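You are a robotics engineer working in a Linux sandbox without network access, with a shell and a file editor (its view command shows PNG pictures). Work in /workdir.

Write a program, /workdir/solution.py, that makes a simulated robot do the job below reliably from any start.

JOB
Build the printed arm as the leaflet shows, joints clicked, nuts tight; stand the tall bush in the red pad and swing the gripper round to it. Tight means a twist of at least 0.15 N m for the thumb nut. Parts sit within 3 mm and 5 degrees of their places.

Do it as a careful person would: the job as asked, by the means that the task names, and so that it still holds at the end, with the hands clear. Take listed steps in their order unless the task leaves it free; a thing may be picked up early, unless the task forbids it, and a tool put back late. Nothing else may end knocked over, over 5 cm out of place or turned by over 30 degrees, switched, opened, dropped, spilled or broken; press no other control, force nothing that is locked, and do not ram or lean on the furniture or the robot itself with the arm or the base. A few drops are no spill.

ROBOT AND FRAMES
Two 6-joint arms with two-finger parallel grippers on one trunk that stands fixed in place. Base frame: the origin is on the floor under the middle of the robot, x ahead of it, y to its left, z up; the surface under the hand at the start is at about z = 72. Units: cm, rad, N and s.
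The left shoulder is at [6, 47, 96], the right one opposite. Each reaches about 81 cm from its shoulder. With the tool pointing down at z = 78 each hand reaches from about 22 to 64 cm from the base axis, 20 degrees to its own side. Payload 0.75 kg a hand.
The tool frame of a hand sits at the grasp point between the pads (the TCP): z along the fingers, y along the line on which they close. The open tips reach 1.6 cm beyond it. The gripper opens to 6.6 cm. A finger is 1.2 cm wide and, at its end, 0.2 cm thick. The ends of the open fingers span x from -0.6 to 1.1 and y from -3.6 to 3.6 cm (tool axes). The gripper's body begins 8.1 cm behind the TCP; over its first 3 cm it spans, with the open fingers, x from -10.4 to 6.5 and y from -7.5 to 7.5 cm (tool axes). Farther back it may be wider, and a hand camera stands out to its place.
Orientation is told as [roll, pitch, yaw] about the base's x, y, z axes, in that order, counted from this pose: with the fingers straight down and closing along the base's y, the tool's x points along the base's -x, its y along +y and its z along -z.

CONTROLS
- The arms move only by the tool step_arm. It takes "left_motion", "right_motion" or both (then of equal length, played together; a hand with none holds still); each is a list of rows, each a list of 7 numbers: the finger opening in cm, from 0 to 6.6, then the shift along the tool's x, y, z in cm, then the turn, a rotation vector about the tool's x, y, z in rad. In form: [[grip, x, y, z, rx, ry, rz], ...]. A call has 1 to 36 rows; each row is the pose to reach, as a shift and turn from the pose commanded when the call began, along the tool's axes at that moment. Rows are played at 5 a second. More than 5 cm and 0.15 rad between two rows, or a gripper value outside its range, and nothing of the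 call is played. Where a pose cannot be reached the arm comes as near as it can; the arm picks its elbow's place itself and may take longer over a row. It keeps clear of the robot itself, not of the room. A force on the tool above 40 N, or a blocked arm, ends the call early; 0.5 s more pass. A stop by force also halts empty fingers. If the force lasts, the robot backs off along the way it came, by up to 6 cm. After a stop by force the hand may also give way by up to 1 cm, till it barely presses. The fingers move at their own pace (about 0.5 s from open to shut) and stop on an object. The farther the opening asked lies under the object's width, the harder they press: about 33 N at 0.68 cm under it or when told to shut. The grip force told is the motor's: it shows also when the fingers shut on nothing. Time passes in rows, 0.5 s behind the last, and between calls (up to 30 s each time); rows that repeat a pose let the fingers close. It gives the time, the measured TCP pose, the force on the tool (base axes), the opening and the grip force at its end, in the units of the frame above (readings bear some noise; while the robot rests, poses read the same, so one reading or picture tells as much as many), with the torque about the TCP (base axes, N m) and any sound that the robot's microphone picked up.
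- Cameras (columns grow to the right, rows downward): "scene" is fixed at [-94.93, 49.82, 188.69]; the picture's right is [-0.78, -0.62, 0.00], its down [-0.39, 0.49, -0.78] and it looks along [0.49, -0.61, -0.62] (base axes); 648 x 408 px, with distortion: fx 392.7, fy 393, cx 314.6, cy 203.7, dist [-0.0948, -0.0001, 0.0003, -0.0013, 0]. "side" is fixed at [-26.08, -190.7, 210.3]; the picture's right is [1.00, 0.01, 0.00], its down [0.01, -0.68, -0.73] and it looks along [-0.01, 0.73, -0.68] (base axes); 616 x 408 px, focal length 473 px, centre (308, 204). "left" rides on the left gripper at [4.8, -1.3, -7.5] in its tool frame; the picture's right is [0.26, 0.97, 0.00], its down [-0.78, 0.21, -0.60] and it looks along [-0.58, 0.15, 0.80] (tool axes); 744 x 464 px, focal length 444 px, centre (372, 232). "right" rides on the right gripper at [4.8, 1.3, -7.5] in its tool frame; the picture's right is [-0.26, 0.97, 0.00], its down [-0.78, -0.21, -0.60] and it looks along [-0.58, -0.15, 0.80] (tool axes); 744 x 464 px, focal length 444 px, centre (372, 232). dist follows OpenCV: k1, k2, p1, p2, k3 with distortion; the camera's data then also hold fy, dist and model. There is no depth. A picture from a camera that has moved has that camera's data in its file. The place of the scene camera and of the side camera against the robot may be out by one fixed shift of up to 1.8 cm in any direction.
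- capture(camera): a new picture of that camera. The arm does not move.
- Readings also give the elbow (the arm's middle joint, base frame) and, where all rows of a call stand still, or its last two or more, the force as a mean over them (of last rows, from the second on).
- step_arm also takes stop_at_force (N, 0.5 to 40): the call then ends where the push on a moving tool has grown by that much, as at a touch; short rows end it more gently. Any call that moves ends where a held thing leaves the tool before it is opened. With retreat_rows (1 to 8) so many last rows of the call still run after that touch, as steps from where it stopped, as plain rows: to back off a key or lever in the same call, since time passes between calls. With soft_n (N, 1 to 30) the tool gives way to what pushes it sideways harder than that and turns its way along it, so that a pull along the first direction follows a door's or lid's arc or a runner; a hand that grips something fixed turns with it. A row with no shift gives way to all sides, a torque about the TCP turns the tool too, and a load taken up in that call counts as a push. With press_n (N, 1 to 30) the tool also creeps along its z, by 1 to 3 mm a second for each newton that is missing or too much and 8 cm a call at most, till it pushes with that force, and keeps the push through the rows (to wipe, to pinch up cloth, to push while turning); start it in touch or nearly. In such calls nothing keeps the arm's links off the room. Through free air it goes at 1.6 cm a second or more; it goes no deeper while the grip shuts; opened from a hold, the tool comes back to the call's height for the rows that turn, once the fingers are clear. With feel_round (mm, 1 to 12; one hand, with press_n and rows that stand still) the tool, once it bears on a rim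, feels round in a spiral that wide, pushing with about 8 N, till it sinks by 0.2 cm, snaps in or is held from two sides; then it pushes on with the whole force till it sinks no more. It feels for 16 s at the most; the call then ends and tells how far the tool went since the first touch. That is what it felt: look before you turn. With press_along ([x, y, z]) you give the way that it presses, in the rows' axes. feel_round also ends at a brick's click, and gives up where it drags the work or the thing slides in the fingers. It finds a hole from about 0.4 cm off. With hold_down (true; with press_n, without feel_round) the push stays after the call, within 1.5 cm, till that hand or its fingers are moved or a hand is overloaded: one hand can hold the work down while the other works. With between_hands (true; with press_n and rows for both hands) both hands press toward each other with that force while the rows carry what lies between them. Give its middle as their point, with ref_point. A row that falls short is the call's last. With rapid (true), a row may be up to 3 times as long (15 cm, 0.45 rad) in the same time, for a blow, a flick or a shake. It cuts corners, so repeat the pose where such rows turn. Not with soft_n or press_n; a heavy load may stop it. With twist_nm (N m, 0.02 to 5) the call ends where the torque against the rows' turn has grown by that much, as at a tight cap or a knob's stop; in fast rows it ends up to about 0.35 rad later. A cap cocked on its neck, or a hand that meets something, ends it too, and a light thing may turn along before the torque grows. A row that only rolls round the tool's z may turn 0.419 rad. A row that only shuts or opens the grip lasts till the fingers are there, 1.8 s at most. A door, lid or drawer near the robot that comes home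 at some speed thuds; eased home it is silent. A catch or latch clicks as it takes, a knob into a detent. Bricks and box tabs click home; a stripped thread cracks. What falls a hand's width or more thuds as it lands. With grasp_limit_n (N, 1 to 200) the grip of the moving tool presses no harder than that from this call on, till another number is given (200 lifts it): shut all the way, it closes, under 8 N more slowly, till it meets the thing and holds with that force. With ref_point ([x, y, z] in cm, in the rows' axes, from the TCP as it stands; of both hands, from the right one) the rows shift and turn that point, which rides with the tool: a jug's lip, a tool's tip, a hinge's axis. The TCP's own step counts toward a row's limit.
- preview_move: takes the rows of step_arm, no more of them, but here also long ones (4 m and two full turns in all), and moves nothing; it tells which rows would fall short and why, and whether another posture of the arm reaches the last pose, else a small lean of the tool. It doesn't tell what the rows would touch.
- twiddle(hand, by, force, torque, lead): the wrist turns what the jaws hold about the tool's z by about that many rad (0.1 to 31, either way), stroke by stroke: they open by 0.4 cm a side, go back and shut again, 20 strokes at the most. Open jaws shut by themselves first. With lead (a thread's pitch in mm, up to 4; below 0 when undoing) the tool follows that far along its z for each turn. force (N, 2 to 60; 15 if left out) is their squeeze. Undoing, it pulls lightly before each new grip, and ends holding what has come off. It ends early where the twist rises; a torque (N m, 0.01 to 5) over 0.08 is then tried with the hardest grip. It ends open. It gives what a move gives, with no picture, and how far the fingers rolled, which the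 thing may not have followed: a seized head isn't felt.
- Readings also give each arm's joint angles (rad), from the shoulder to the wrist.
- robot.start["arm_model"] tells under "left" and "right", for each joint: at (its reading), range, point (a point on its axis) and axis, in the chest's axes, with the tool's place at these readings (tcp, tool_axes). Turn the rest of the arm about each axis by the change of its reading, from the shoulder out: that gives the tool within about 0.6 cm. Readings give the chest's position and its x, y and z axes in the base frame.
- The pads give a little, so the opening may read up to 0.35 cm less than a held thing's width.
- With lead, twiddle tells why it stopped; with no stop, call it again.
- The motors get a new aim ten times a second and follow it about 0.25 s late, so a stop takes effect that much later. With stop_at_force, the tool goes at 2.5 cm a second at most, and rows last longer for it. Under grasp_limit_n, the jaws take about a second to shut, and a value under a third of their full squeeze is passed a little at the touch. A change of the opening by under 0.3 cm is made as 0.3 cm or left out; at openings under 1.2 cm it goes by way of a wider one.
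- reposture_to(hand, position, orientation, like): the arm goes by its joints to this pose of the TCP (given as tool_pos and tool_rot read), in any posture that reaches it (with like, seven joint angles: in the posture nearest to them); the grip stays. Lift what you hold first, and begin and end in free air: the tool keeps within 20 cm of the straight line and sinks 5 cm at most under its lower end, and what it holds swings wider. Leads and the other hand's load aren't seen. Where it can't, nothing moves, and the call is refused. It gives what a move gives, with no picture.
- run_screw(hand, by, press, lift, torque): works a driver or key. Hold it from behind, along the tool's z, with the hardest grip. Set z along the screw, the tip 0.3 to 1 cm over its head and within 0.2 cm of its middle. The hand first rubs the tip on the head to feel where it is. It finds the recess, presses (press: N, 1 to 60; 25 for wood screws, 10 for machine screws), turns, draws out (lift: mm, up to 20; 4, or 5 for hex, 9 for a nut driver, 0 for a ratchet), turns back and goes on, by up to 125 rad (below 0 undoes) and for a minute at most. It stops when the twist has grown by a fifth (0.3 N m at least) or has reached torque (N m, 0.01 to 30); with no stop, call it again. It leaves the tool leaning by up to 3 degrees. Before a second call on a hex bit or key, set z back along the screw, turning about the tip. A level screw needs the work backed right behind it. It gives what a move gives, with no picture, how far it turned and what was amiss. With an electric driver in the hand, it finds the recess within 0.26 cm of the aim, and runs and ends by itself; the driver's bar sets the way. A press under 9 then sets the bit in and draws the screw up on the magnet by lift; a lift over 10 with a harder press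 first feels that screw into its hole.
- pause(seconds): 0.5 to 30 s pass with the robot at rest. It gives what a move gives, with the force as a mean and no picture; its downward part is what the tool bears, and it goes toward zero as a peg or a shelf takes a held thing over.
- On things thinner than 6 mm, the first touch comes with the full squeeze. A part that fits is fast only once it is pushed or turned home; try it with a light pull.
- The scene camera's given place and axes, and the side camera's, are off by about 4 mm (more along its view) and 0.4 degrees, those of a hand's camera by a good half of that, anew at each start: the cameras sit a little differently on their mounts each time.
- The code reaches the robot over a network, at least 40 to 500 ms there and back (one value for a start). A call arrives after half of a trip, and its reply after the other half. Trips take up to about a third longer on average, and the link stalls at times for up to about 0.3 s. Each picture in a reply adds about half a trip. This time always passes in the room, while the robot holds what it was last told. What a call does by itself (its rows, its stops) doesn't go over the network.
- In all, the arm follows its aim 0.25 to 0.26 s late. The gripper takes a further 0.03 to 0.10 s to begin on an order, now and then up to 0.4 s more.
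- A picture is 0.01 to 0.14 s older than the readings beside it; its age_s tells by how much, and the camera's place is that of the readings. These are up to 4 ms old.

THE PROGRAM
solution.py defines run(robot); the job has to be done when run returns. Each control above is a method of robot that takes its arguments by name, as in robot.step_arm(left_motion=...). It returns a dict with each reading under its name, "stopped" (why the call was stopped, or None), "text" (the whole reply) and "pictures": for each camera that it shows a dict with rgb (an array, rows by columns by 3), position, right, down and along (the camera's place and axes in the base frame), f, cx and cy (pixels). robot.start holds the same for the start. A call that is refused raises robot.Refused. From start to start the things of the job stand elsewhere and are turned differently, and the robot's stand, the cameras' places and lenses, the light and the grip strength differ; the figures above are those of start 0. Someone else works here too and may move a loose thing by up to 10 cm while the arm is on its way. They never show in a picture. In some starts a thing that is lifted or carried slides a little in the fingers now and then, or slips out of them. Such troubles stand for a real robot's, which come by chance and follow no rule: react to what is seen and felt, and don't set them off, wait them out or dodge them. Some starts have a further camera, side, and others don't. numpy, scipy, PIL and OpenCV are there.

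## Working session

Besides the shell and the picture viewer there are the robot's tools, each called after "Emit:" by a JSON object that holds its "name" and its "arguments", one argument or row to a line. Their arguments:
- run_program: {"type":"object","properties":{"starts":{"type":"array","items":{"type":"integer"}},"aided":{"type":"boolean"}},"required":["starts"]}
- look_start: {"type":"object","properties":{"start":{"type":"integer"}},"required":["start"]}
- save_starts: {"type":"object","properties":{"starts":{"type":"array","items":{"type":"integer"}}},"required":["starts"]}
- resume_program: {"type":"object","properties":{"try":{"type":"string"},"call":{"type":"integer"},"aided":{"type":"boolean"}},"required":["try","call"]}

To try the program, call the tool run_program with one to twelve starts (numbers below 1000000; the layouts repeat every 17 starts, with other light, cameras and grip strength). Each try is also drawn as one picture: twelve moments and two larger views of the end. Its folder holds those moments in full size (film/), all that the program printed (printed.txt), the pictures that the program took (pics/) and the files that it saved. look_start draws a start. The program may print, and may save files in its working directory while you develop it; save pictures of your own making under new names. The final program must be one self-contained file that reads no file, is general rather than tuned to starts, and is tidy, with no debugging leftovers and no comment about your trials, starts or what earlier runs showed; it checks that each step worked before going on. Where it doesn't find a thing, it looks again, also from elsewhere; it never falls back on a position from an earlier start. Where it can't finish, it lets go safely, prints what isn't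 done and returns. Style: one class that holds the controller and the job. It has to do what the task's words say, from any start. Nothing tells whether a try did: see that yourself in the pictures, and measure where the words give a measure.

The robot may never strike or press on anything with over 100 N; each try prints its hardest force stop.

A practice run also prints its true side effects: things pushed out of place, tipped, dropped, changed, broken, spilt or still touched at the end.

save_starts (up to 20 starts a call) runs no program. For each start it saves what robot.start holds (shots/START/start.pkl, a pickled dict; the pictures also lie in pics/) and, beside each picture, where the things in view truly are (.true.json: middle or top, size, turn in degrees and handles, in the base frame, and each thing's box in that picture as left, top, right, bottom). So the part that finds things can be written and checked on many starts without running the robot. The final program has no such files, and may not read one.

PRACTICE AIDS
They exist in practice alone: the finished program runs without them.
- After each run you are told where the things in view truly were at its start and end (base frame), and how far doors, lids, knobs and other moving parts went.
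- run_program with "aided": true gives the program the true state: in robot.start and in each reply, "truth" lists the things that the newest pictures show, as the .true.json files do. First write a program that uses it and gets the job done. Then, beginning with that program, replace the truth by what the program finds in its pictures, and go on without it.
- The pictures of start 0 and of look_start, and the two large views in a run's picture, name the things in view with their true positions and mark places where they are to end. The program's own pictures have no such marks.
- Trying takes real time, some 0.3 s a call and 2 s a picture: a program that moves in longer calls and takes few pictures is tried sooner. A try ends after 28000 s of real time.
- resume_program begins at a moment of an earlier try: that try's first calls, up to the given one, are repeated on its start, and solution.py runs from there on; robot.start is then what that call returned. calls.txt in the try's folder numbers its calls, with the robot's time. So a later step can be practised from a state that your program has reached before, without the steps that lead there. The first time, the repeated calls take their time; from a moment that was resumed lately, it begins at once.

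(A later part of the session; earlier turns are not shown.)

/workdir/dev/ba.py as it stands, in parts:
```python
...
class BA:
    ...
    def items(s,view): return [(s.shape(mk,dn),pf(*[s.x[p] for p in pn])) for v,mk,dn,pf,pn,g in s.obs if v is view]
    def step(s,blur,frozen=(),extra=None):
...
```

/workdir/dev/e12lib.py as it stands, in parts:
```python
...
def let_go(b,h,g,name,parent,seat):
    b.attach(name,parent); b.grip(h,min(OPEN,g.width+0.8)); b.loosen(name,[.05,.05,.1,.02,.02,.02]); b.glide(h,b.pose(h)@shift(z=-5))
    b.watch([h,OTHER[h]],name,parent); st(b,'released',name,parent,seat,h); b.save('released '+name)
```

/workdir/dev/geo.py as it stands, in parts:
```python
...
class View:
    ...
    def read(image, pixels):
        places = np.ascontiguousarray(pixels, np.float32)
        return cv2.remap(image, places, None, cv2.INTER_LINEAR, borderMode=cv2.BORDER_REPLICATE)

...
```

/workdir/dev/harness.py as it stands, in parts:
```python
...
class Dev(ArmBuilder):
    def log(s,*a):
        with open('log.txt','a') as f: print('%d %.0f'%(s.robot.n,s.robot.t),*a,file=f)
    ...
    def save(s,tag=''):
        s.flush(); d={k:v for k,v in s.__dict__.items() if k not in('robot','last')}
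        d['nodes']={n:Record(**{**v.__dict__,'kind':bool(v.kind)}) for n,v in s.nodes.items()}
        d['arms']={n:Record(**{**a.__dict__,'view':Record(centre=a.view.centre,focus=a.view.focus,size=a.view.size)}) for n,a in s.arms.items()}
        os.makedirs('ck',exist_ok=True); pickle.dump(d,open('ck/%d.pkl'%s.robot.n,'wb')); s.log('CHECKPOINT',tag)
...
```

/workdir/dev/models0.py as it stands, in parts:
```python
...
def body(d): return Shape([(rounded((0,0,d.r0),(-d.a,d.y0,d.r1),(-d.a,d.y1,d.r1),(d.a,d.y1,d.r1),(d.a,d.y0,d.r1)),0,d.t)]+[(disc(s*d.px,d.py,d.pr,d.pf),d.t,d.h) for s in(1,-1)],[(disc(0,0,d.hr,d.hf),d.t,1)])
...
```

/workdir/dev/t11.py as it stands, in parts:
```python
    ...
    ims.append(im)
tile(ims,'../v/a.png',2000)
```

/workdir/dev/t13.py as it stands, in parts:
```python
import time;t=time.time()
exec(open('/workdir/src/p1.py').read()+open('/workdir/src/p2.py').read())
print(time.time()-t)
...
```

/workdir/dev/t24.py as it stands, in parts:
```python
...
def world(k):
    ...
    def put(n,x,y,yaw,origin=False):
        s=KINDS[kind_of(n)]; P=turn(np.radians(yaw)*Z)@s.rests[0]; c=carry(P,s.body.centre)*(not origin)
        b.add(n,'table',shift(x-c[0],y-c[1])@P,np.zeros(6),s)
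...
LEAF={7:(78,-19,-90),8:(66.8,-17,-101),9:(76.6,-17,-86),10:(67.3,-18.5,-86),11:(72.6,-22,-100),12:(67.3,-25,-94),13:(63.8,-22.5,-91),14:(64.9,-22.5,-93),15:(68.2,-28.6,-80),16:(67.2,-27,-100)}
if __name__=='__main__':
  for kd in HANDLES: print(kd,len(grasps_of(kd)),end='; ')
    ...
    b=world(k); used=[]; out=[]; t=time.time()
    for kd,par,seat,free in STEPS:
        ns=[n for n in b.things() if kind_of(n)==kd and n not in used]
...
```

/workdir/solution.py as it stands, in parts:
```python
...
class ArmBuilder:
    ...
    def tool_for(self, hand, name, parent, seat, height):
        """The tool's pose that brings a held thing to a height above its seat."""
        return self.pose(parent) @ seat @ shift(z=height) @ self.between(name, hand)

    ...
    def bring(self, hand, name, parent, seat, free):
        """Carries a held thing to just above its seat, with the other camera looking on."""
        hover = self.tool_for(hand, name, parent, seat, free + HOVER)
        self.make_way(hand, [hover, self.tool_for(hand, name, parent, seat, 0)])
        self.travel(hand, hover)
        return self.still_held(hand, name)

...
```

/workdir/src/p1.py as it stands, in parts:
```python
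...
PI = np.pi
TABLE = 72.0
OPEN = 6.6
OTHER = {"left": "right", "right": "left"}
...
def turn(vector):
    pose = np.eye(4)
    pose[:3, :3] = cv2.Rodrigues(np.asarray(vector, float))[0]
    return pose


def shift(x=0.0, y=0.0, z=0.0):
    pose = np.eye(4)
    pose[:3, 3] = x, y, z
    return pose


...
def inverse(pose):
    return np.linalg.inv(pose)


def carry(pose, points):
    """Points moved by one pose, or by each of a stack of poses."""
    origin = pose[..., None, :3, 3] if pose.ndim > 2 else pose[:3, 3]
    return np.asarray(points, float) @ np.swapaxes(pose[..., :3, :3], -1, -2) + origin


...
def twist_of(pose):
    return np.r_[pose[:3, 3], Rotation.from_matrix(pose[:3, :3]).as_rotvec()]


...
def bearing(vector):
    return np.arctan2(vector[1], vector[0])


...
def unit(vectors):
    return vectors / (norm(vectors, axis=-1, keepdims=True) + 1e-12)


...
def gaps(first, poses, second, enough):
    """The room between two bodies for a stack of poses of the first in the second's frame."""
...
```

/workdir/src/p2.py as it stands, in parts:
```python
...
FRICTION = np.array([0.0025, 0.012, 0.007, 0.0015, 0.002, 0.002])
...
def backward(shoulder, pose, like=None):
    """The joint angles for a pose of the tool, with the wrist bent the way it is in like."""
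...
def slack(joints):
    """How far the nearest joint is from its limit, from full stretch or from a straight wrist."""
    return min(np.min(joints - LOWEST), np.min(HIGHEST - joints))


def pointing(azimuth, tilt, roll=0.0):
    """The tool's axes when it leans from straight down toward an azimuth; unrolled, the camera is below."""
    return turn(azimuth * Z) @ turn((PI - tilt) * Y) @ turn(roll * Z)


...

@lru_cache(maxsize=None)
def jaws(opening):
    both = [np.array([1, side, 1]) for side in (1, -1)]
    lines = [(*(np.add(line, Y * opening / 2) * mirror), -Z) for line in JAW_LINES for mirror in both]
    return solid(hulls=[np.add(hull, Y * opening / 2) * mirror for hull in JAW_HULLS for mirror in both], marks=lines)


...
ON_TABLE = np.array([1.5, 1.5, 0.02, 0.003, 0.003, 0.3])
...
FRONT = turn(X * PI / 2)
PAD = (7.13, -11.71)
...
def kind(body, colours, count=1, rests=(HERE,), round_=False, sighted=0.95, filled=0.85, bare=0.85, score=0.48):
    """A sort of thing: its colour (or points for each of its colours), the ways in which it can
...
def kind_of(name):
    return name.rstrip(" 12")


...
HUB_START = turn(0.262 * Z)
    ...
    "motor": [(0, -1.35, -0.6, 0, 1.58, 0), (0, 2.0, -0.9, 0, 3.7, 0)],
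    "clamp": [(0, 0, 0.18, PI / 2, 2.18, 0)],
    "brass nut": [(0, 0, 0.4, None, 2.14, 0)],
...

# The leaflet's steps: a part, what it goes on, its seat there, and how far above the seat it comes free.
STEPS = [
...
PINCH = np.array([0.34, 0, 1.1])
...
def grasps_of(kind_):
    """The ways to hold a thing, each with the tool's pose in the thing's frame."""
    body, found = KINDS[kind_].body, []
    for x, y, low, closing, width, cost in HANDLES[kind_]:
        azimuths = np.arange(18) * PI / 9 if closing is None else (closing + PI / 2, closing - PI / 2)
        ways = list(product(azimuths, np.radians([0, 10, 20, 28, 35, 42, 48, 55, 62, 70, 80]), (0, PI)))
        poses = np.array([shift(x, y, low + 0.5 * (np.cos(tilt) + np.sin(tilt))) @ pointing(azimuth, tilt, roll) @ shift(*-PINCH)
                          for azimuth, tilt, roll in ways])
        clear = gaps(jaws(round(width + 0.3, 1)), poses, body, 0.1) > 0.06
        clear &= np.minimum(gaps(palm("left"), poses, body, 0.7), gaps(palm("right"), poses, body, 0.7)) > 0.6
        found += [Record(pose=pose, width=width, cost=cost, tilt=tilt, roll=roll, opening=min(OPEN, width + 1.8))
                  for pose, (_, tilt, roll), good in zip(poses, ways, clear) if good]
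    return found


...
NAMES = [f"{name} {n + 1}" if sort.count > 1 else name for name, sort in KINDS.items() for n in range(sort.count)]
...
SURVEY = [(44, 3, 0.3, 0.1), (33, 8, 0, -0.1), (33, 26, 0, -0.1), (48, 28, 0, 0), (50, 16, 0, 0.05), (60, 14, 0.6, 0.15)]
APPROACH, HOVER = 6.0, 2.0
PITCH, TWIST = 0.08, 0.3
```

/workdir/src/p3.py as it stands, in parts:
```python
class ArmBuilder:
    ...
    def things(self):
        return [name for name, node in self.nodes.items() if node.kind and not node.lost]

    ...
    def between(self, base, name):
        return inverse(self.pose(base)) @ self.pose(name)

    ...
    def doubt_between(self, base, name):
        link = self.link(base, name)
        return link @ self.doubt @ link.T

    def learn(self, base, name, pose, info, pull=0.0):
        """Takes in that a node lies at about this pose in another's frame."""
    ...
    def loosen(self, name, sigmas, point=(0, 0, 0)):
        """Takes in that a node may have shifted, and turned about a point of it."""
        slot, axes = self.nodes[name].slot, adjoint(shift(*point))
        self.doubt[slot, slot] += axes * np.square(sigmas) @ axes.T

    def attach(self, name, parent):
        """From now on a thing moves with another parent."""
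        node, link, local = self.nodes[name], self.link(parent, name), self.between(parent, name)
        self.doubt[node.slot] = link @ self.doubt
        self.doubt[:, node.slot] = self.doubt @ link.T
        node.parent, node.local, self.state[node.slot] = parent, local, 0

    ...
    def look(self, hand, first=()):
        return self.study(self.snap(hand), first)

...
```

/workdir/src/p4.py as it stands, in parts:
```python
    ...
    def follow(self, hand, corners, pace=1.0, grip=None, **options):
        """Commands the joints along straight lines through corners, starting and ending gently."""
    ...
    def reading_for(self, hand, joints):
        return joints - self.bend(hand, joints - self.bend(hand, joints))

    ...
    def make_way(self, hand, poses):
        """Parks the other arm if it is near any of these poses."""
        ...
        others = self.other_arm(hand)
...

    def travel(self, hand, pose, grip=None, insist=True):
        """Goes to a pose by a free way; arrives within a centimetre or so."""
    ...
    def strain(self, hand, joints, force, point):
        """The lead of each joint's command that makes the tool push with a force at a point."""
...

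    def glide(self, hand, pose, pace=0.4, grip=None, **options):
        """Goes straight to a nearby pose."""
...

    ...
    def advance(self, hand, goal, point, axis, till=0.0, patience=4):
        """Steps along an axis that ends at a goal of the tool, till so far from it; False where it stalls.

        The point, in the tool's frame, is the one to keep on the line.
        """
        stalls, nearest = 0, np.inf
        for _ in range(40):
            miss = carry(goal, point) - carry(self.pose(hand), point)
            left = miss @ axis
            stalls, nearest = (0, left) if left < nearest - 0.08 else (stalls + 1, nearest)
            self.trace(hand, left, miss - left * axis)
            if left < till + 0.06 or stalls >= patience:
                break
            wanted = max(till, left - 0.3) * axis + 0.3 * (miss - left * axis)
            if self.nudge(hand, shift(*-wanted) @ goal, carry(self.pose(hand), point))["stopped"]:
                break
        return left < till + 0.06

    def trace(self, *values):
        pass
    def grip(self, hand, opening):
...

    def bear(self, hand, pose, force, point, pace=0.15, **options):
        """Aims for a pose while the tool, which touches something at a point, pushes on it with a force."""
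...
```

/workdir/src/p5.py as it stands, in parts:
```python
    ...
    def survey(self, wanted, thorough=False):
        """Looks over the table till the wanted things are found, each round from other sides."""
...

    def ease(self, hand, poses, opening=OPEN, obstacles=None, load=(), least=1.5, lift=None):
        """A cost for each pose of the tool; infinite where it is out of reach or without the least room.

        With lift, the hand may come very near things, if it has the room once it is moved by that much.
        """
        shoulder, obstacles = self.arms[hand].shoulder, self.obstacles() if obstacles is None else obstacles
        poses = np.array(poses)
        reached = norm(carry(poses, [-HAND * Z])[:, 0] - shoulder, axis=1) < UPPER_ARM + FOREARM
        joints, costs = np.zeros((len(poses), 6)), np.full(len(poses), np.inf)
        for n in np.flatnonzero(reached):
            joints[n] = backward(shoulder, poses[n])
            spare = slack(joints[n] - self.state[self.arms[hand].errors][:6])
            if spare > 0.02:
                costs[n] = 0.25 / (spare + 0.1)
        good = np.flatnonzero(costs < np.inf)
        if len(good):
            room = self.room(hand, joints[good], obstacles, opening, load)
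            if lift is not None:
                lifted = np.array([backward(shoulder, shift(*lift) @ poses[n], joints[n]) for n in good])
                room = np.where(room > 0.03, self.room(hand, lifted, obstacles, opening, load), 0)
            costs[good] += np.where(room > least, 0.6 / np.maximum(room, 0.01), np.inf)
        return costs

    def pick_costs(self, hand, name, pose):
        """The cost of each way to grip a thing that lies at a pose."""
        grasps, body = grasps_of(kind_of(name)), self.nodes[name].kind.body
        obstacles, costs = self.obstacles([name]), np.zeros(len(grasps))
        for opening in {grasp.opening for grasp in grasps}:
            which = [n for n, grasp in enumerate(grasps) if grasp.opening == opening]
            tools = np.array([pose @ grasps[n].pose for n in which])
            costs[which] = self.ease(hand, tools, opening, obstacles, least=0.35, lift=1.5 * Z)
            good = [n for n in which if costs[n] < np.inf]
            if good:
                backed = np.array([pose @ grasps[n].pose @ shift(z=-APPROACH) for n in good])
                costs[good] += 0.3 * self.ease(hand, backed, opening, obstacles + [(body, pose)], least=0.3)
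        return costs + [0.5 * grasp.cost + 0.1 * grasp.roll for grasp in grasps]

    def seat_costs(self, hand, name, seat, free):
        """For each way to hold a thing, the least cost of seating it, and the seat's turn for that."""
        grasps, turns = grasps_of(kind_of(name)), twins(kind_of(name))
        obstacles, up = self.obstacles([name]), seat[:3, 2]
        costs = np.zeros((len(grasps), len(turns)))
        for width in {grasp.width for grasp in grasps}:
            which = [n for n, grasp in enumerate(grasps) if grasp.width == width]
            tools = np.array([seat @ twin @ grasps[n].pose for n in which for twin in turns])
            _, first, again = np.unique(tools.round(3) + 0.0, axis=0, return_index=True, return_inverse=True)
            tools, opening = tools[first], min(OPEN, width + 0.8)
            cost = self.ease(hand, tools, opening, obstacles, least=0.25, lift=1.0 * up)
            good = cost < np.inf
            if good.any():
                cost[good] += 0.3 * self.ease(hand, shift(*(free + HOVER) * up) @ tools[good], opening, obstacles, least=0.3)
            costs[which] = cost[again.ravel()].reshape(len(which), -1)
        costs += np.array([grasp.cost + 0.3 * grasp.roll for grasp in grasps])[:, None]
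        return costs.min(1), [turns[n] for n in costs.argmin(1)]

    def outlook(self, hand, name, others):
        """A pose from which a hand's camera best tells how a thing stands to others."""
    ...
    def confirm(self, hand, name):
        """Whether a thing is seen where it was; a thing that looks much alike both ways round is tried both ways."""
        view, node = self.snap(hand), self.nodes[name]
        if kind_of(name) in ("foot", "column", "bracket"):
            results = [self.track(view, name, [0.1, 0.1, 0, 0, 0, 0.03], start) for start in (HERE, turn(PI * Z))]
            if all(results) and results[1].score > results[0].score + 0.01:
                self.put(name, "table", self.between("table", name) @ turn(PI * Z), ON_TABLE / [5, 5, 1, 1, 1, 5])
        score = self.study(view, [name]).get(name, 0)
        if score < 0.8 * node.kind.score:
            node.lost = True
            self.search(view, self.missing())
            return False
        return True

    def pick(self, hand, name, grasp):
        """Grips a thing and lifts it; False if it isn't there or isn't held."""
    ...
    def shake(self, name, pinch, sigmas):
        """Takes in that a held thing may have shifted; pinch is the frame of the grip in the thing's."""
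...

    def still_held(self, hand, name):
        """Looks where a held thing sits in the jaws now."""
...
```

```bash
cd /workdir; python - <<'E'
import re
p=open('src/p2.py').read()
a=p.index("# The leaflet's steps"); b=p.index("PINCH = ")
p=p[:a]+'''# The leaflet's steps: a part, what it goes on, its seat there, how far above the seat it comes free,
# and the hardest push that it gets.
STEPS = [Record(kind=kind_, parent=parent, seat=seat, free=free, push=push) for kind_, parent, seat, free, push in [
    ("foot", "hub", shift(0, 0, 0.2), 2.15, 10),
    ("brass nut", "foot", shift(3.7, 0, 1.2), 1.15, 5),
    ("brass nut", "foot", shift(-3.7, 0, 1.2), 1.15, 5),
    ("column", "foot", shift(0, 0, 1.2), 1.3, 30),
    ("bracket", "column", shift(0, 0, 8), 1.3, 30),
    ("motor", "bracket", shift(0, -1.47, 3.6), 3.7, 15),
    ("clamp", "bracket", shift(0, 0.42, 5.45), 1.95, 10),
    ("black nut", "bracket", shift(2.5, 0.42, 6.45), 0.95, 5),
    ("black nut", "bracket", shift(-2.5, 0.42, 6.45), 0.95, 5),
    ("upper arm", "motor", shift(0, -1.5, 0) @ FRONT, 1.2, 30),
    ("forearm", "upper arm", shift(9.5, -2, 1.2), 2.1, 30),
    ("cap", "upper arm", shift(9.5, -2, 2.4), 0.9, 30),
    ("body", "forearm", shift(2.5, -12.2, 1.2), 1.2, 30),
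    ("finger", "body", shift(2.1, -2, 1.2), 1.2, 30),
    ("finger", "body", shift(-2.1, -2, 1.2), 1.2, 30),
    ("bush", "stand", shift(*PAD, -11.6), 0.45, 2),
]]
'''+p[b:]
p=p.replace("PITCH, TWIST = 0.08, 0.3","PITCH, TWIST, NUT_OPENING = 0.08, 0.2, 3.0")
open('src/p2.py','w').write(p)
p=open('src/p4.py').read()
p=p.replace('''        stalls, nearest = 0, np.inf
        for _ in range(40):
            miss = carry(goal, point) - carry(self.pose(hand), point)
            left = miss @ axis
            stalls, nearest = (0, left) if left < nearest - 0.08 else (stalls + 1, nearest)
''','''        arm, stalls, nearest = self.arms[hand], 0, np.inf
        for _ in range(40):
            miss = carry(goal, point) - carry(self.pose(hand), point)
            left, stalls = miss @ axis, stalls + 1
            if left < nearest - 0.08:
                stalls, nearest, rest = 0, left, arm.rest
''').replace('''                break
        return left < till + 0.06
''','''                return False
        arm.rest = rest
        return left < till + 0.06
''')
open('src/p4.py','w').write(p)
E
cat > src/p6.py <<'E'

    # -------------------------------------------------------------- putting things in place

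    def miss(self, task):
        """The twist from a seat to its thing."""
        return twist_of(inverse(task.seat) @ self.between(task.parent, task.name))

    def tool_for(self, task, height):
        """The tool's pose that brings a held thing to a height above its seat."""
        return self.pose(task.parent) @ task.seat @ shift(z=height) @ self.between(task.name, task.hand)

    def watch(self, task, hands=None):
        for hand in hands or task.eyes:
            self.look(hand, [task.parent, task.name])

    def post(self, task):
        """Brings the other hand's camera to where it best sees a thing and what it goes on."""
        pose = self.outlook(OTHER[task.hand], task.name, [task.parent])
        task.eyes = [task.hand]
        if pose is not None:
            self.travel(OTHER[task.hand], pose, OPEN, insist=False)
            task.eyes.append(OTHER[task.hand])
            self.watch(task, task.eyes[1:])

    def lower(self, task, height, patience=4):
        axis = -(self.pose(task.parent) @ task.seat)[:3, 2]
        return self.advance(task.hand, self.tool_for(task, 0), self.between(task.hand, task.name)[:3, 3], axis, height, patience)

    def jostle(self, task, amount=1.0):
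        """Takes in that a touch may have turned the hub and shifted a thing in the jaws."""
        self.loosen("hub", [0, 0, 0, 0, 0, 0.02 * amount])
        if self.nodes[task.name].parent == task.hand:
            pinch = self.between(task.name, task.hand) @ shift(*PINCH)
            self.shake(task.name, pinch, amount * np.array([0.05, 0.02, 0.05, 0.01, 0.03, 0.01]))

    def press(self, task, most):
        """Pushes a held thing toward its seat, harder each time that it stalls."""
        force, up = 2, (self.pose(task.parent) @ task.seat)[:3, 2]
        for _ in range(30):
            height = self.miss(task)[2]
            reply = self.bear(task.hand, self.tool_for(task, height - 0.3), -force * up, self.pose(task.name)[:3, 3])
            task.clicked |= "click" in reply["text"]
            self.trace2(task, "bear %d" % force, reply)
            if height - self.miss(task)[2] < 0.06:
                force += 3 if force < 5 else 5
            if force > most or task.clicked or reply["stopped"]:
                break
        self.jostle(task)
        self.watch(task)
        self.trace2(task, "looked")
        self.bear(task.hand, self.pose(task.hand), 0 * Z, self.pose(task.name)[:3, 3], 0.3)

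    def trace2(self, *values):
        pass

    def insert(self, task):
        """Carries a held thing to its seat and pushes it home; False if it doesn't get there."""
        hover = self.tool_for(task, task.free + HOVER)
        self.make_way(task.hand, [hover, self.tool_for(task, 0)])
        self.travel(task.hand, hover)
        if not self.still_held(task.hand, task.name):
            return False
        self.post(task)
        for _ in range(5):
            self.lower(task, task.free + 0.7)
            self.watch(task)
            self.trace2(task, "above")
            self.lower(task, max(0.1, task.free - 0.5))
            self.trace2(task, "lowered")
            self.press(task, min(10, task.push))
            if self.miss(task)[2] < task.free - 0.35:
                if task.push > 10 and not task.clicked:
                    self.press(task, task.push)
                return True
            self.glide(task.hand, self.tool_for(task, task.free + 1.3))
        return False

    def release(self, task):
        """Lets go of a thing at its seat and draws the hand back."""
        hand = task.hand
        self.attach(task.name, task.parent)
        self.grip(hand, min(OPEN, self.arms[hand].opening + 0.9))
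        self.loosen(task.name, [0.05, 0.05, 0.1, 0.02, 0.02, 0.02])
        self.glide(hand, self.pose(hand) @ shift(z=-4))
        self.watch(task)
        self.trace2(task, "released")

    # -------------------------------------------------------------- nuts

    def strokes_for(self, name, point):
        """The hand, its tilt and the azimuths with which a nut at a point gets the longest stroke."""
        obstacles, ways = self.obstacles([name]), []
        for hand, tilt in product(self.arms, np.radians([22, 30, 38, 46, 54])):
            azimuths = bearing(point - self.arms[hand].shoulder) + np.radians(np.arange(72, -73, -6))
            costs = self.ease(hand, [pinching(point, azimuth, tilt) for azimuth in azimuths], NUT_OPENING, obstacles, least=0.27, spare=0.12)
            for span in np.split(np.arange(len(costs)), np.flatnonzero(costs == np.inf)):
                span = span[costs[span] < np.inf]
                ways.append((len(span) - 6 * tilt, hand, tilt, azimuths[span]))
        _, hand, tilt, azimuths = max(ways, key=lambda way: way[0])
        if len(azimuths) < 5:
            raise RuntimeError(f"no room to turn the {name}")
        return hand, tilt, azimuths

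    def sweep(self, hand, poses, rest, force=None, pace=1.0, grip=None):
        """Turns the tool through poses, with the joints' friction allowed for; gives the torque against that."""
        joints, point = self.joints(hand), carry(poses[0], PINCH)
        path = [backward(self.arms[hand].shoulder, pose, joints) for pose in poses]
        corners = [self.reading_for(hand, angles) + rest + FRICTION * np.clip((angles - before) / 0.01, -1, 1)
                   + (0 if force is None else self.strain(hand, angles, force, point)) for before, angles in zip([joints] + path, path)]
        reply = self.follow(hand, corners, pace, grip, touching=force is not None, rapid=pace > 1)
        return np.dot(reply[hand + "_moment"], poses[-1][:3, 2]) / poses[-1][2, 2]

    def tighten(self, task):
        """Turns a nut down, stroke by stroke, till two strokes running meet the full twist.

        The hand leans the hub on its stop meanwhile, so that the hub doesn't turn instead.
        """
        name, node = task.name, self.nodes[task.name]
        hand, tilt, azimuths = self.strokes_for(name, (self.pose(task.parent) @ task.seat)[:3, 3])
        arm, firm, astray = self.arms[hand], 0, True
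        task.hand, task.eyes = hand, [hand]
        self.put(name, task.parent, task.seat @ shift(z=self.miss(task)[2]), [0.02, 0.02, 0.05, 0.01, 0.01, 0.01])

        def poses():
            return [pinching(self.pose(name)[:3, 3], azimuth, tilt) for azimuth in azimuths]

        self.trace2(task, "strokes %s %.0f %s" % (hand, np.degrees(tilt), np.degrees(azimuths[[0, -1]])))
        self.make_way(hand, poses())
        for stroke in range(int(25 * PI / np.ptp(azimuths))):
            if astray:
                self.travel(hand, shift(z=2.5) @ poses()[0], NUT_OPENING)
                self.watch(task)
                self.advance(hand, poses()[0], PINCH, -Z)
                rest = arm.rest
            elif stroke % 4 == 0:
                self.watch(task)
            path, height = poses(), self.miss(task)[2]
            lean = 6 * unit(np.cross(Z, (self.pose(name) - self.pose("hub"))[:3, 3])) - Z
            self.grip(hand, 0)
            if abs(arm.opening - 2.07) < 0.2:
                start = 0
                if height < 0.17:
                    loose = self.sweep(hand, path[:1], rest, lean)
                    twists = [self.sweep(hand, path[n:n + 1], rest, lean) - loose for n in (2, 3)]
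                    firm, start = firm + 1 if max(twists) > TWIST else 0, 4
                    self.trace2(task, "probe %.2f %s" % (loose, np.round(twists, 2)))
                if firm < 2:
                    end = self.sweep(hand, path[start:], rest, lean, 1.0 if start else 1.8)
                    node.local = node.local @ shift(z=-min(PITCH * np.ptp(azimuths) / 2 / PI, max(height, 0)))
                    self.loosen(name, [0, 0, 0.01, 0, 0, 0])
                    self.trace2(task, "end %.2f %s" % (end, (10 * (carry(self.pose(hand), PINCH) - carry(path[0], PINCH))).round(1)))
                arm.rest = rest
                self.bear(hand, self.pose(hand), 0 * Z, self.pose(name)[:3, 3], 1.0)
            self.jostle(task, 0.5)
            if firm == 2:
                self.grip(hand, NUT_OPENING)
                self.glide(hand, shift(z=3) @ self.pose(hand))
                self.watch(task)
                return self.miss(task)[2] < 0.15
            self.sweep(hand, poses()[::-1], rest, None, 1.8, NUT_OPENING)
            rest = (rest + arm.rest) / 2
            off = carry(self.pose(hand), PINCH) - carry(poses()[0], PINCH)
            astray = norm(off) > 0.35
            self.trace2(task, "back %s" % (10 * off).round(1))
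            if astray:
                self.glide(hand, shift(z=2) @ self.pose(hand))
        return False

    # -------------------------------------------------------------- the job

    def plan(self, step):
        """The best part, hand, grasp and turn of the seat for a step."""
        names = [name for name in self.things() if kind_of(name) == step.kind and self.loose(name)]
        best = Record(cost=np.inf)
        for hand in self.arms:
            seating, turns = self.seat_costs(hand, names[0], self.pose(step.parent) @ step.seat, step.free)
            for name in names:
                costs = self.pick_costs(hand, name, self.pose(name)) + seating
                n = np.argmin(costs)
                if costs[n] < best.cost:
                    best = Record(**{**vars(step), "seat": step.seat @ turns[n]}, name=name, hand=hand, cost=costs[n],
                                  grasp=grasps_of(step.kind)[n], clicked=False)
        if best.cost == np.inf:
            raise RuntimeError(f"no way to hold the {step.kind}")
        return best

    def mount(self, step):
        for _ in range(4):
            self.survey([name for name in NAMES if kind_of(name) == step.kind])
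            task = self.plan(step)
            self.trace2(task, "plan %s %s %.1f w%.1f t%.0f r%.0f" % (task.name, task.hand, task.cost, task.grasp.width, np.degrees(task.grasp.tilt), task.grasp.roll))
            if self.pick(task.hand, task.name, task.grasp):
                break
        else:
            raise RuntimeError(f"the {step.kind} couldn't be picked up")
        self.trace2(task, "picked")
        if not self.insert(task):
            raise RuntimeError(f"the {step.kind} doesn't go on")
        self.release(task)
        if "nut" in step.kind and not self.tighten(task):
            raise RuntimeError(f"the {step.kind} isn't tight")
E
python - <<'E'
p=open('/workdir/src/p5.py').read()
p=p.replace("least=1.5, lift=None):","least=1.5, lift=None, spare=0.02):").replace('''            spare = slack(joints[n] - self.state[self.arms[hand].errors][:6])
            if spare > 0.02:
                costs[n] = 0.25 / (spare + 0.1)''','''            left = slack(joints[n] - self.state[self.arms[hand].errors][:6])
            if left > spare:
                costs[n] = 0.25 / (left + 0.1)''')
open('/workdir/src/p5.py','w').write(p)
p=open('/workdir/src/p2.py').read()
p=p.replace('''@lru_cache(maxsize=None)
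def grasps_of''','''def pinching(point, azimuth, tilt, roll=0.0, low=0.45):
    """The tool's pose for a grip in which the fingertips' lowest corner is so far above a point."""
    return shift(*point) @ shift(z=low + 0.5 * (np.cos(tilt) + np.sin(tilt))) @ pointing(azimuth, tilt, roll) @ shift(*-PINCH)


@lru_cache(maxsize=None)
def grasps_of''').replace('''        poses = np.array([shift(x, y, low + 0.5 * (np.cos(tilt) + np.sin(tilt))) @ pointing(azimuth, tilt, roll) @ shift(*-PINCH)
                          for azimuth, tilt, roll in ways])''','''        poses = np.array([pinching((x, y, 0), *way, low) for way in ways])''')
open('/workdir/src/p2.py','w').write(p)
p=open('/workdir/dev/harness.py').read()
p+='''
def _tru(b,near):
    t=min(b.robot.truth,key=lambda t:norm(np.subtract(t['centre'],near))) if b.robot.truth else None
    return '' if not t else '%s y%s t%s'%(t['centre'],t.get('yaw'),t.get('tilt'))
def _trace2(s,task,tag,r=None):
    extra=''
    if r: extra='F %s'%np.round(r[task.hand+'_force'])
    elif tag in('above','looked','released'): extra='sd %s hub %.1f %s'%((np.sqrt(np.diag(s.doubt_between(task.parent,task.name)))*[10,10,10,57,57,57]).round(1),np.degrees(twist_of(inverse(HUB_START)@s.between('stand','hub'))[5]),_tru(s,carry(s.pose(task.name),s.nodes[task.name].kind.body.centre)))
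    if tag=='picked': extra='open %.2f inhand %s'%(s.arms[task.hand].opening,(twist_of(task.grasp.pose@s.between(task.hand,task.name))*[10,10,10,57,57,57]).round(1))
    if tag.startswith('back'): extra=_tru(s,s.pose(task.name)[:3,3])
    m='' if tag.startswith(('plan','picked')) else (s.miss(task)*[10,10,10,57,57,57]).round(1)
    s.log(' ',tag,m,extra)
    if tag in('picked','released'): s.task=task; s.save(tag+' '+task.name)
Dev.trace2=_trace2
'''
open('/workdir/dev/harness.py','w').write(p)
p=open('/workdir/dev/t24.py').read()
p=p.replace("for kd,par,seat,free in STEPS:","for kd,par,seat,free in [(s.kind,s.parent,s.seat,s.free) for s in STEPS]:")
open('/workdir/dev/t24.py','w').write(p)
E
cd dev; python t24.py 0 1 7 14 2>&1 | cut -c1-1500
```

```text
foot 334; column 379; bracket 878; motor 44; clamp 44; brass nut 396; black nut 396; upper arm 412; forearm 34; cap 396; body 88; finger 44; bush 396; 
 0 7s foot: l 1.2/1.7/3.0(w4.5 t48 r0) r -/3.3/- | brass nut: l 0.9/1.4/2.4(w2.1 t42 r0) r -/1.3/- | brass nut: l 1.0/1.2/2.4(w2.1 t28 r0) r 1.5/1.6/3.2(w2.1 t35 r0) | column: l 3.0/0.9/6.9(w1.0 t42 r0) r -/1.1/- | bracket: l 2.7/1.0/5.9(w1.2 t62 r0) r -/2.2/- | motor: l 1.1/4.6/- r -/3.8/- | clamp: l 1.2/1.2/2.5(w2.2 t48 r0) r 1.1/-/- | black nut: l 0.9/1.1/2.2(w2.1 t48 r0) r -/1.1/- | black nut: l 0.9/1.0/2.1(w2.1 t42 r0) r -/1.2/- | upper arm: l -/1.1/- r 1.2/1.0/2.4(w4.0 t10 r0) | forearm: l -/-/- r 1.1/1.0/2.2(w3.0 t0 r0) | cap: l 1.9/1.4/3.3(w2.4 t48 r0) r 0.9/1.0/2.0(w2.4 t10 r0) | body: l -/-/- r 0.9/1.6/2.7(w4.2 t42 r0) | finger: l -/-/- r 1.3/1.5/3.6(w1.6 t28 r0) | finger: l -/-/- r 1.1/1.6/4.0(w1.6 t28 r3) | bush: l -/1.4/- r 0.8/1.0/1.8(w2.1 t28 r0)

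 1 7s foot: l 1.2/1.7/3.1(w4.5 t42 r0) r -/3.3/- | brass nut: l 0.9/1.4/2.4(w2.1 t42 r0) r -/1.3/- | brass nut: l 0.9/1.2/2.2(w2.1 t42 r0) r -/1.6/- | column: l 3.1/0.9/7.0(w1.0 t42 r0) r -/1.1/- | bracket: l 2.4/1.0/8.2(w0.5 t48 r0) r -/2.1/- | motor: l 1.0/4.6/- r -/3.8/- | clamp: l 1.5/1.2/- r 1.1/-/- | black nut: l 0.9/1.1/2.3(w2.1 t48 r0) r 2.0/1.1/3.2(w2.1 t48 r0) | black nut: l 0.9/1.0/2.1(w2.1 t42 r0) r -/1.2/- | upper arm: l -/1.1/- r 1.6/1.0/3.3(w4.0 t20 r0) | forearm: l -/-/- r 1.3/1.0/3.1(w3.0 t28 r0) | cap: l -/1.4/- r 0.9/1.0/2.0(w2.4 t10 r0) | body: l -/-/- r 1.1/1.6/2.7(w4.2 t48 r0) | finger: l -/-/- r 1.0/1.5/5.8(w1.6 t20 r3) | finger: l -/-/- r 1.0/1.5/2.6(w1.6 t28 r0) | bush: l -/1.4/- r 0.8/1.0/1.9(w2.1 t28 r0)

 7 6s foot: l 1.9/2.0/5.5(w1.0 t42 r0) r -/3.5/- | brass nut: l 0.9/1.8/2.9(w2.1 t48 r0) r -/1.4/- | brass nut: l 0.9/1.3/2.3(w2.1 t35 r0) r -/1.9/- | column: l 1.2/1.1/3.0(w2.4 t48 r0) r -/1.3/- | bracket: l 4.5/1.2/- r -/2.9/- | motor: l 0.9/-/- r -/3.9/- | clamp: l 1.6/1.3/- r 1.1/-/- | black nut: l 1.0/1.3/2.5(w2.1 t55 r0) r -/1.2/- | black nut: l 0.9/1.1/2.2(w2.1 t48 r0) r -/1.3/- | upper arm: l -/1.2/- r 3.1/1.1/8.2(w0.9 t48 r0) | forearm: l -/-/- r 1.3/1.1/2.4(w3.0 t0 r0) | cap: l -/1.6/- r 1.2/1.1/2.4(w2.4 t42 r0) | body: l -/-/- r 1.0/1.6/2.7(w4.2 t0 r0) | finger: l -/-/- r 1.0/1.5/4.5(w1.6 t20 r0) | finger: l -/-/- r 1.0/1.5/4.0(w1.6 t0 r0) | bush: l -/1.6/- r 1.2/1.1/2.3(w2.1 t48 r0)

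 14 6s foot: l 1.0/1.9/3.1(w4.5 t48 r0) r -/2.3/- | brass nut: l 0.9/1.8/2.8(w2.1 t48 r0) r -/1.2/- | brass nut: l 1.1/1.3/2.5(w2.1 t48 r0) r -/1.4/- | column: l 1.4/1.0/6.5(w1.0 t48 r0) r -/1.0/- | bracket: l 3.7/1.1/8.6(w0.5 t55 r0) r -/1.4/- | motor: l 0.9/-/- r -/3.8/- | clamp: l -/1.2/- r -/1.6/- | black nut: l 0.9/1.2/2.5(w2.1 t55 r0) r -/1.0/- | black nut: l 0.9/1.1/2.2(w2.1 t48 r0) r 2.0/1.1/3.1(w2.1 t55 r0) | upper arm: l -/1.2/- r 1.3/0.9/2.5(w4.0 t10 r0) | forearm: l -/-/- r 1.0/1.1/2.2(w3.0 t0 r0) | body: l -/-/- r 2.7/1.6/- | finger: l -/-/- r 1.0/1.5/2.7(w1.6 t28 r0) | finger: l -/-/- r -/1.5/- | bush: l -/1.8/- r 0.8/0.9/1.7(w2.1 t28 r0)
```

```bash
cd /workdir/dev; cat > t32.py <<'E'
from t24 import *
def draw(b,S=7):
    im=np.full((S*62,S*80,3),255,np.uint8)
    for n in b.things():
        P=b.pose(n)
        for pc in b.nodes[n].kind.body.pieces:
            p=carry(P,pc); q=np.int32(np.c_[(35-p[:,1])*S,(82-p[:,0])*S]); cv2.polylines(im,[cv2.convexHull(q)],True,(0,0,255) if n in b.bad else (0,140,255) if n in b.poor else (80,80,80),1)
    return im
if __name__=='__main__':
  ims=[]
  for k in map(int,sys.argv[1:]):
    b=world(k); b0=world(k); b0.bad=[]; b0.poor=[]; used=[]; out=[]
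    for s in STEPS:
        ns=[n for n in b.things() if kind_of(n)==s.kind and n not in used]
        if not ns: continue
        pcs={(n,h):b.pick_costs(h,n,b.pose(n)) for n in ns for h in b.arms}; n,h=min(pcs,key=lambda e:pcs[e].min()); used.append(n); c=pcs[n,h].min()
        if c>3: out.append('%s %.1f'%(n,c)); (b0.bad if c==np.inf else b0.poor).append(n)
        b.put(n,s.parent,s.seat,np.zeros(6))
    print(k,out); im=draw(b0); cv2.putText(im,str(k),(5,20),0,.7,0,2); ims.append(im)
  while len(ims)%3: ims.append(ims[0]*0)
  cv2.imwrite('../v/a.png',np.vstack([np.hstack(ims[i:i+3]) for i in range(0,len(ims),3)]))
E
python t32.py 0 1 2 3 4 5 6 7 8 9 10 11 12 13 14 15 16
```

```text
0 ['column 3.0']
1 ['column 3.1']
2 ['column 3.1']
3 ['column 4.2']
4 []
5 ['bracket 3.5']
6 []
7 ['bracket 4.5', 'upper arm 3.1']
8 []
9 ['upper arm 3.4']
10 []
11 ['bracket 4.2']
12 []
13 []
14 ['bracket 3.7', 'clamp inf', 'finger 2 inf']
15 ['column 3.0']
16 ['column inf', 'bracket 4.1', 'clamp inf']
```

```bash
cd /workdir/dev; python t32.py 0 3 7 11 14 16 >/dev/null
```

```text
(no output)
```

View /workdir/v/a.png

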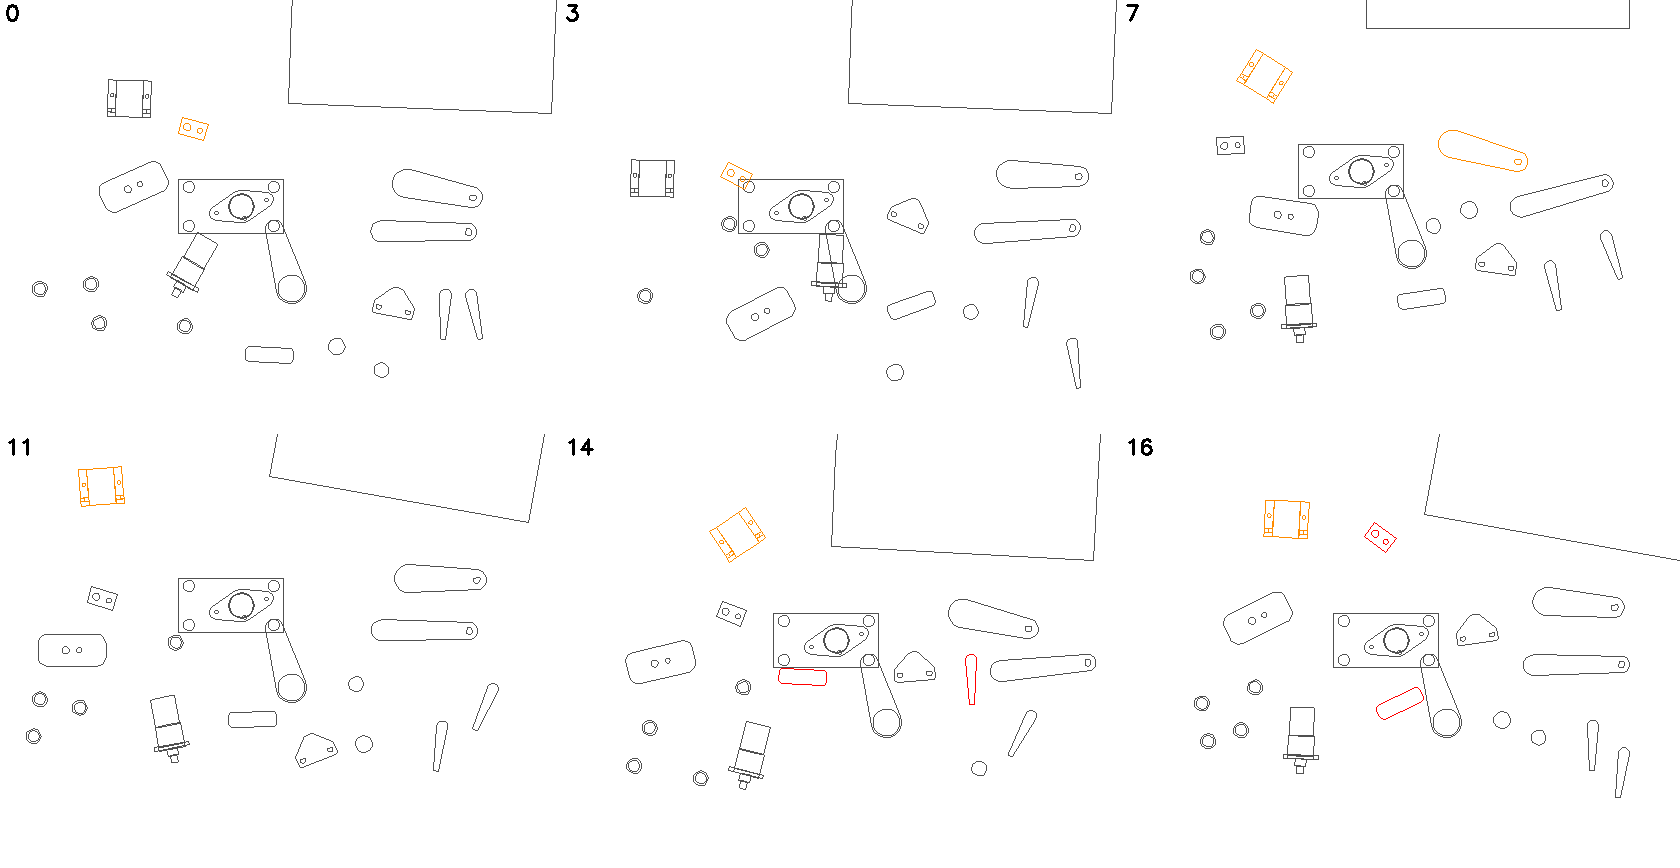

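```bash
cd /workdir; python - <<'E'
p=open('src/p6.py').read()
a=p.index("    def plan(self, step):")
p=p[:a]+'''    def spare(self, kind_):
        return [name for name in self.things() if kind_of(name) == kind_ and self.loose(name)]

    def plan(self, step):
        """The best way toward a step: straight to the seat, or to a spot on the table from which that can be done."""
        names, grasps = self.spare(step.kind), grasps_of(step.kind)
        seating = {hand: self.seat_costs(hand, names[0], self.pose(step.parent) @ step.seat, step.free) for hand in self.arms}
        picking = {(hand, name): self.pick_costs(hand, name, [self.pose(name)])[0] for hand, name in product(self.arms, names)}
        costs = {(hand, name): cost + seating[hand][0] for (hand, name), cost in picking.items()}
        hand, name = min(costs, key=lambda key: costs[key].min())
        n = np.argmin(costs[hand, name])
        task = Record(**vars(step), name=name, hand=hand, grasp=grasps[n], cost=costs[hand, name][n], clicked=False)
        task.seat = step.seat @ seating[hand][1][n]
        if task.cost > min(cost.min() for cost in picking.values()) + min(cost.min() for cost, _ in seating.values()) + REGRASP:
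            name = min(picking, key=lambda key: picking[key].min())[1]
            aside = self.plan_aside(name, {hand: cost for hand, (cost, _) in seating.items()})
            task = min(task, aside, key=lambda task: task.cost)
        if task.cost == np.inf:
            raise RuntimeError(f"no way to hold the {step.kind}")
        return task

    def free_spots(self, name):
        """Poses on the table at which a thing lies well clear of all others."""
        sort, obstacles = self.nodes[name].kind, self.obstacles([name])
        middle = shift(*-sort.body.centre * [1, 1, 0]) @ sort.rests[0]
        yaws = [0] if sort.round else np.arange(12) * PI / 6
        poses = np.array([shift(x, y, TABLE) @ turn(yaw * Z) @ middle for x, y, yaw in product(range(30, 51, 5), range(-28, 22, 6), yaws)])
        room = np.min([gaps(sort.body, inverse(place) @ poses, body, 3) for body, place in obstacles], 0)
        return poses[room > 2.5]

    def plan_aside(self, name, seating):
        """The best way to move a thing to a spot from which it can be taken to its seat."""
        spots, grasps = self.free_spots(name), grasps_of(kind_of(name))
        onward, best = np.full(len(spots), np.inf), Record(cost=np.inf)
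        for hand, costs in seating.items():
            which = [n for n in np.argsort(costs)[:12:2] if costs[n] < np.inf]
            onward = np.minimum(onward, np.min(self.pick_costs(hand, name, spots, which) + costs[which], 1, initial=np.inf))
        for hand in self.arms:
            picking = self.pick_costs(hand, name, [self.pose(name)])[0]
            which, good = np.argsort(picking)[:12], np.argsort(onward)[:60]
            costs = self.pick_costs(hand, name, spots[good], which) + picking[which] + onward[good, None]
            if costs.min(initial=np.inf) < best.cost:
                spot, n = np.unravel_index(np.argmin(costs), costs.shape)
                best = Record(name=name, hand=hand, grasp=grasps[which[n]], cost=costs.min(), parent="table",
                              seat=shift(z=-TABLE) @ spots[good[spot]], free=0.3, push=2, clicked=False)
        return best

    def lay(self, task):
        """Carries a held thing to a spot on the table and leaves it there."""
        task.eyes = [task.hand]
        if not self.bring(task):
            return
        self.lower(task, 0.1, patience=2)
        self.press(task, task.push)
        self.release(task)

    def mount(self, step):
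        for _ in range(6):
            self.survey([name for name in NAMES if kind_of(name) == step.kind])
            task = self.plan(step)
            self.trace2(task, "plan %s %s to %s %.1f w%.1f t%.0f r%.0f" % (task.name, task.hand, task.parent, task.cost, task.grasp.width, np.degrees(task.grasp.tilt), task.grasp.roll))
            if self.pick(task.hand, task.name, task.grasp):
                self.trace2(task, "picked")
                if task.parent != "table":
                    break
                self.lay(task)
        else:
            raise RuntimeError(f"the {step.kind} couldn't be picked up")
        if not self.insert(task):
            raise RuntimeError(f"the {step.kind} doesn't go on")
        self.release(task)
        if "nut" in step.kind and not self.tighten(task):
            raise RuntimeError(f"the {step.kind} isn't tight")
'''
p=p.replace('''    def insert(self, task):
        """Carries a held thing to its seat and pushes it home; False if it doesn't get there."""
        hover = self.tool_for(task, task.free + HOVER)
        self.make_way(task.hand, [hover, self.tool_for(task, 0)])
        self.travel(task.hand, hover)
        if not self.still_held(task.hand, task.name):
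            return False
''','''    def bring(self, task):
        """Carries a held thing to just above its seat; False if it is lost on the way."""
        hover = self.tool_for(task, task.free + HOVER)
        self.make_way(task.hand, [hover, self.tool_for(task, 0)])
        self.travel(task.hand, hover)
        return self.still_held(task.hand, task.name)

    def insert(self, task):
        """Carries a held thing to its seat and pushes it home; False if it doesn't get there."""
        if not self.bring(task):
            return False
''')
p=p.replace('''        self.loosen(task.name, [0.05, 0.05, 0.1, 0.02, 0.02, 0.02])
''','''        self.loosen(task.name, [0.05, 0.05, 0.1, 0.02, 0.02, 0.02])
        if task.parent == "table":
            self.loosen(task.name, [0.1, 0.1, 0.2, 0.1, 0.1, 0.03])
            self.learn("table", task.name, self.upright(task.name), np.diag([0, 0, 1, 1, 1, 0] / ON_TABLE ** 2))
''').replace('''    def release(self, task):''','''    def upright(self, name):
        """A thing's pose in the table's frame, if it came to rest there."""
        pose = self.between("table", name)
        return shift(*pose[:2, 3]) @ turn(bearing(pose[:3, 0]) * Z) @ self.nodes[name].kind.rests[0]

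    def release(self, task):''')
open('src/p6.py','w').write(p)
p=open('src/p5.py').read()
a=p.index("    def pick_costs("); b=p.index("    def seat_costs(")
p=p[:a]+'''    def pick_costs(self, hand, name, poses, which=None):
        """The cost of gripping a thing that lies at each of some poses, in each way or in some."""
        grasps, poses = grasps_of(kind_of(name)), np.array(poses)
        grasps = grasps if which is None else [grasps[n] for n in which]
        obstacles, costs = self.obstacles([name]), np.zeros((len(poses), len(grasps)))
        for opening in {grasp.opening for grasp in grasps}:
            alike = [n for n, grasp in enumerate(grasps) if grasp.opening == opening]
            tools = (poses[:, None] @ np.array([grasps[n].pose for n in alike])).reshape(-1, 4, 4)
            cost = self.ease(hand, tools, opening, obstacles, least=0.35, lift=1.5 * Z)
            good = cost < np.inf
            if good.any():
                cost[good] += 0.3 * self.ease(hand, tools[good] @ shift(z=-APPROACH), opening, obstacles, least=0.3)
            costs[:, alike] = cost.reshape(len(poses), -1)
        return costs + [0.5 * grasp.cost + 0.1 * grasp.roll for grasp in grasps]

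'''+p[b:]
open('src/p5.py','w').write(p)
p=open('src/p2.py').read()
p=p.replace("APPROACH, HOVER = 6.0, 2.0","APPROACH, HOVER, REGRASP = 6.0, 2.0, 3.0")
p=p.replace('''    "clamp": [(0, 0, 0.18, PI / 2, 2.18, 0)],''','''    "clamp": [(0, 0, 0.18, PI / 2, 2.18, 0)] + [(x, 0, low, PI / 2, 2.18, 4) for x in (-2.4, 2.4) for low in (0.18, 0.6)],''')
open('src/p2.py','w').write(p)
E
cat > dev/t24b.py <<'E'
from t24 import *
for k in map(int,sys.argv[1:]):
    b=world(k); out=[]; t=time.time()
    for s in STEPS:
        if not b.spare(s.kind): continue
        txt=s.kind+':'; name=b.spare(s.kind)[0]
        try:
            for i in range(3):
                T=b.plan(s); name=T.name; txt+=' %s%.1f(w%.1f t%d r%d)'%(T.hand[0],T.cost,T.grasp.width,np.degrees(T.grasp.tilt),T.grasp.roll)
                if T.parent!='table': break
                txt+='->[%.0f %.0f %.0f]'%(*T.seat[:2,3],np.degrees(bearing(T.seat[:3,0]))); b.put(name,'table',T.seat,np.zeros(6))
        except RuntimeError as e: txt+=' FAIL'
        if 'nut' in s.kind:
            try: h,tl,az=b.strokes_for(name,(b.pose(s.parent)@s.seat)[:3,3]); txt+=' {%s t%d %d..%d}'%(h[0],np.degrees(tl),*np.degrees(az[[0,-1]]))
            except RuntimeError: txt+=' {NONE}'
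        out.append(txt); b.put(name,s.parent,s.seat,np.zeros(6))
    print(k,'%.0fs'%(time.time()-t),' | '.join(out))
E
cd dev; python t24b.py 0 7 14 16 2>&1 | cut -c1-1500
```

```text
0 10s foot: l3.0(w4.5 t48 r0) | brass nut: l2.4(w2.1 t42 r0) {r t38 96..12} | brass nut: l2.4(w2.1 t28 r0) {l t38 16..-109} | column: l6.9(w1.0 t42 r0) | bracket: l5.9(w1.2 t62 r0) | motor: FAIL | clamp: l2.5(w2.2 t48 r0) | black nut: l2.2(w2.1 t48 r0) {r t54 91..-4} | black nut: l2.1(w2.1 t42 r0) {l t54 10..-97} | upper arm: r2.4(w4.0 t10 r0) | forearm: r2.2(w3.0 t0 r0) | cap: r2.0(w2.4 t10 r0) | body: r2.7(w4.2 t42 r0) | finger: r3.6(w1.6 t28 r0) | finger: r4.0(w1.6 t28 r3) | bush: r1.8(w2.1 t28 r0)
7 13s foot: l5.5(w1.0 t42 r0) | brass nut: l2.9(w2.1 t48 r0) {r t46 81..9} | brass nut: l2.3(w2.1 t35 r0) {l t38 7..-88} | column: l3.0(w2.4 t48 r0) | bracket: l11.3(w0.5 t55 r0)->[35 20 180] l3.4(w5.2 t48 r0) | motor: FAIL | clamp: l8.6(w2.2 t55 r0) | black nut: l2.5(w2.1 t55 r0) {r t54 76..4} | black nut: l2.2(w2.1 t48 r0) {l t54 1..-82} | upper arm: r8.0(w0.9 t28 r0)->[31 -13 -30] r2.0(w4.0 t10 r0) | forearm: r2.4(w3.0 t0 r0) | cap: r2.4(w2.4 t42 r0) | body: r2.7(w4.2 t0 r0) | finger: r4.5(w1.6 t20 r0) | finger: r4.0(w1.6 t0 r0) | bush: r2.3(w2.1 t48 r0)
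14 15s foot: l3.1(w4.5 t48 r0) | brass nut: l2.8(w2.1 t48 r0) {r t22 105..9} | brass nut: l2.5(w2.1 t48 r0) {l t38 1..-94} | column: l4.3(w3.8 t28 r0)->[40 14 -90] l1.9(w2.4 t55 r0) | bracket: l8.6(w0.5 t55 r0) | motor: FAIL | clamp: FAIL | black nut: l2.5(w2.1 t55 r0) {r t46 100..-19} | black nut: l2.2(w2.1 t48 r0) {r t46 92..-3} | upper arm: r2.5(w4.0 t10 r0) | forearm: r2.2(w3.0 t0 r0) | body: r9.8(w5.8 t42 r0)->[41 -4 -90] r4.1(w4.2 t48 r0) | finger: r2.7(w1.6 t28 r0) | finger: FAIL | bush: r1.7(w2.1 t28 r0)
16 13s foot: l3.3(w4.5 t55 r0) | brass nut: l2.9(w2.1 t48 r0) {r t22 105..9} | brass nut: l2.3(w2.1 t35 r0) {l t38 1..-94} | column: FAIL | bracket: l9.3(w0.5 t70 r0) | motor: FAIL | clamp: l9.2(w2.2 t55 r0) | black nut: l2.4(w2.1 t55 r0) {r t54 100..-19} | black nut: l2.2(w2.1 t48 r0) {r t46 92..-3} | upper arm: r2.6(w4.0 t10 r0) | forearm: r2.2(w3.0 t0 r0) | cap: r2.1(w2.4 t20 r0) | body: r5.1(w4.2 t48 r3) | finger: r3.9(w1.6 t20 r0) | finger: r4.0(w1.6 t35 r3) | bush: r1.7(w2.1 t28 r0)
```

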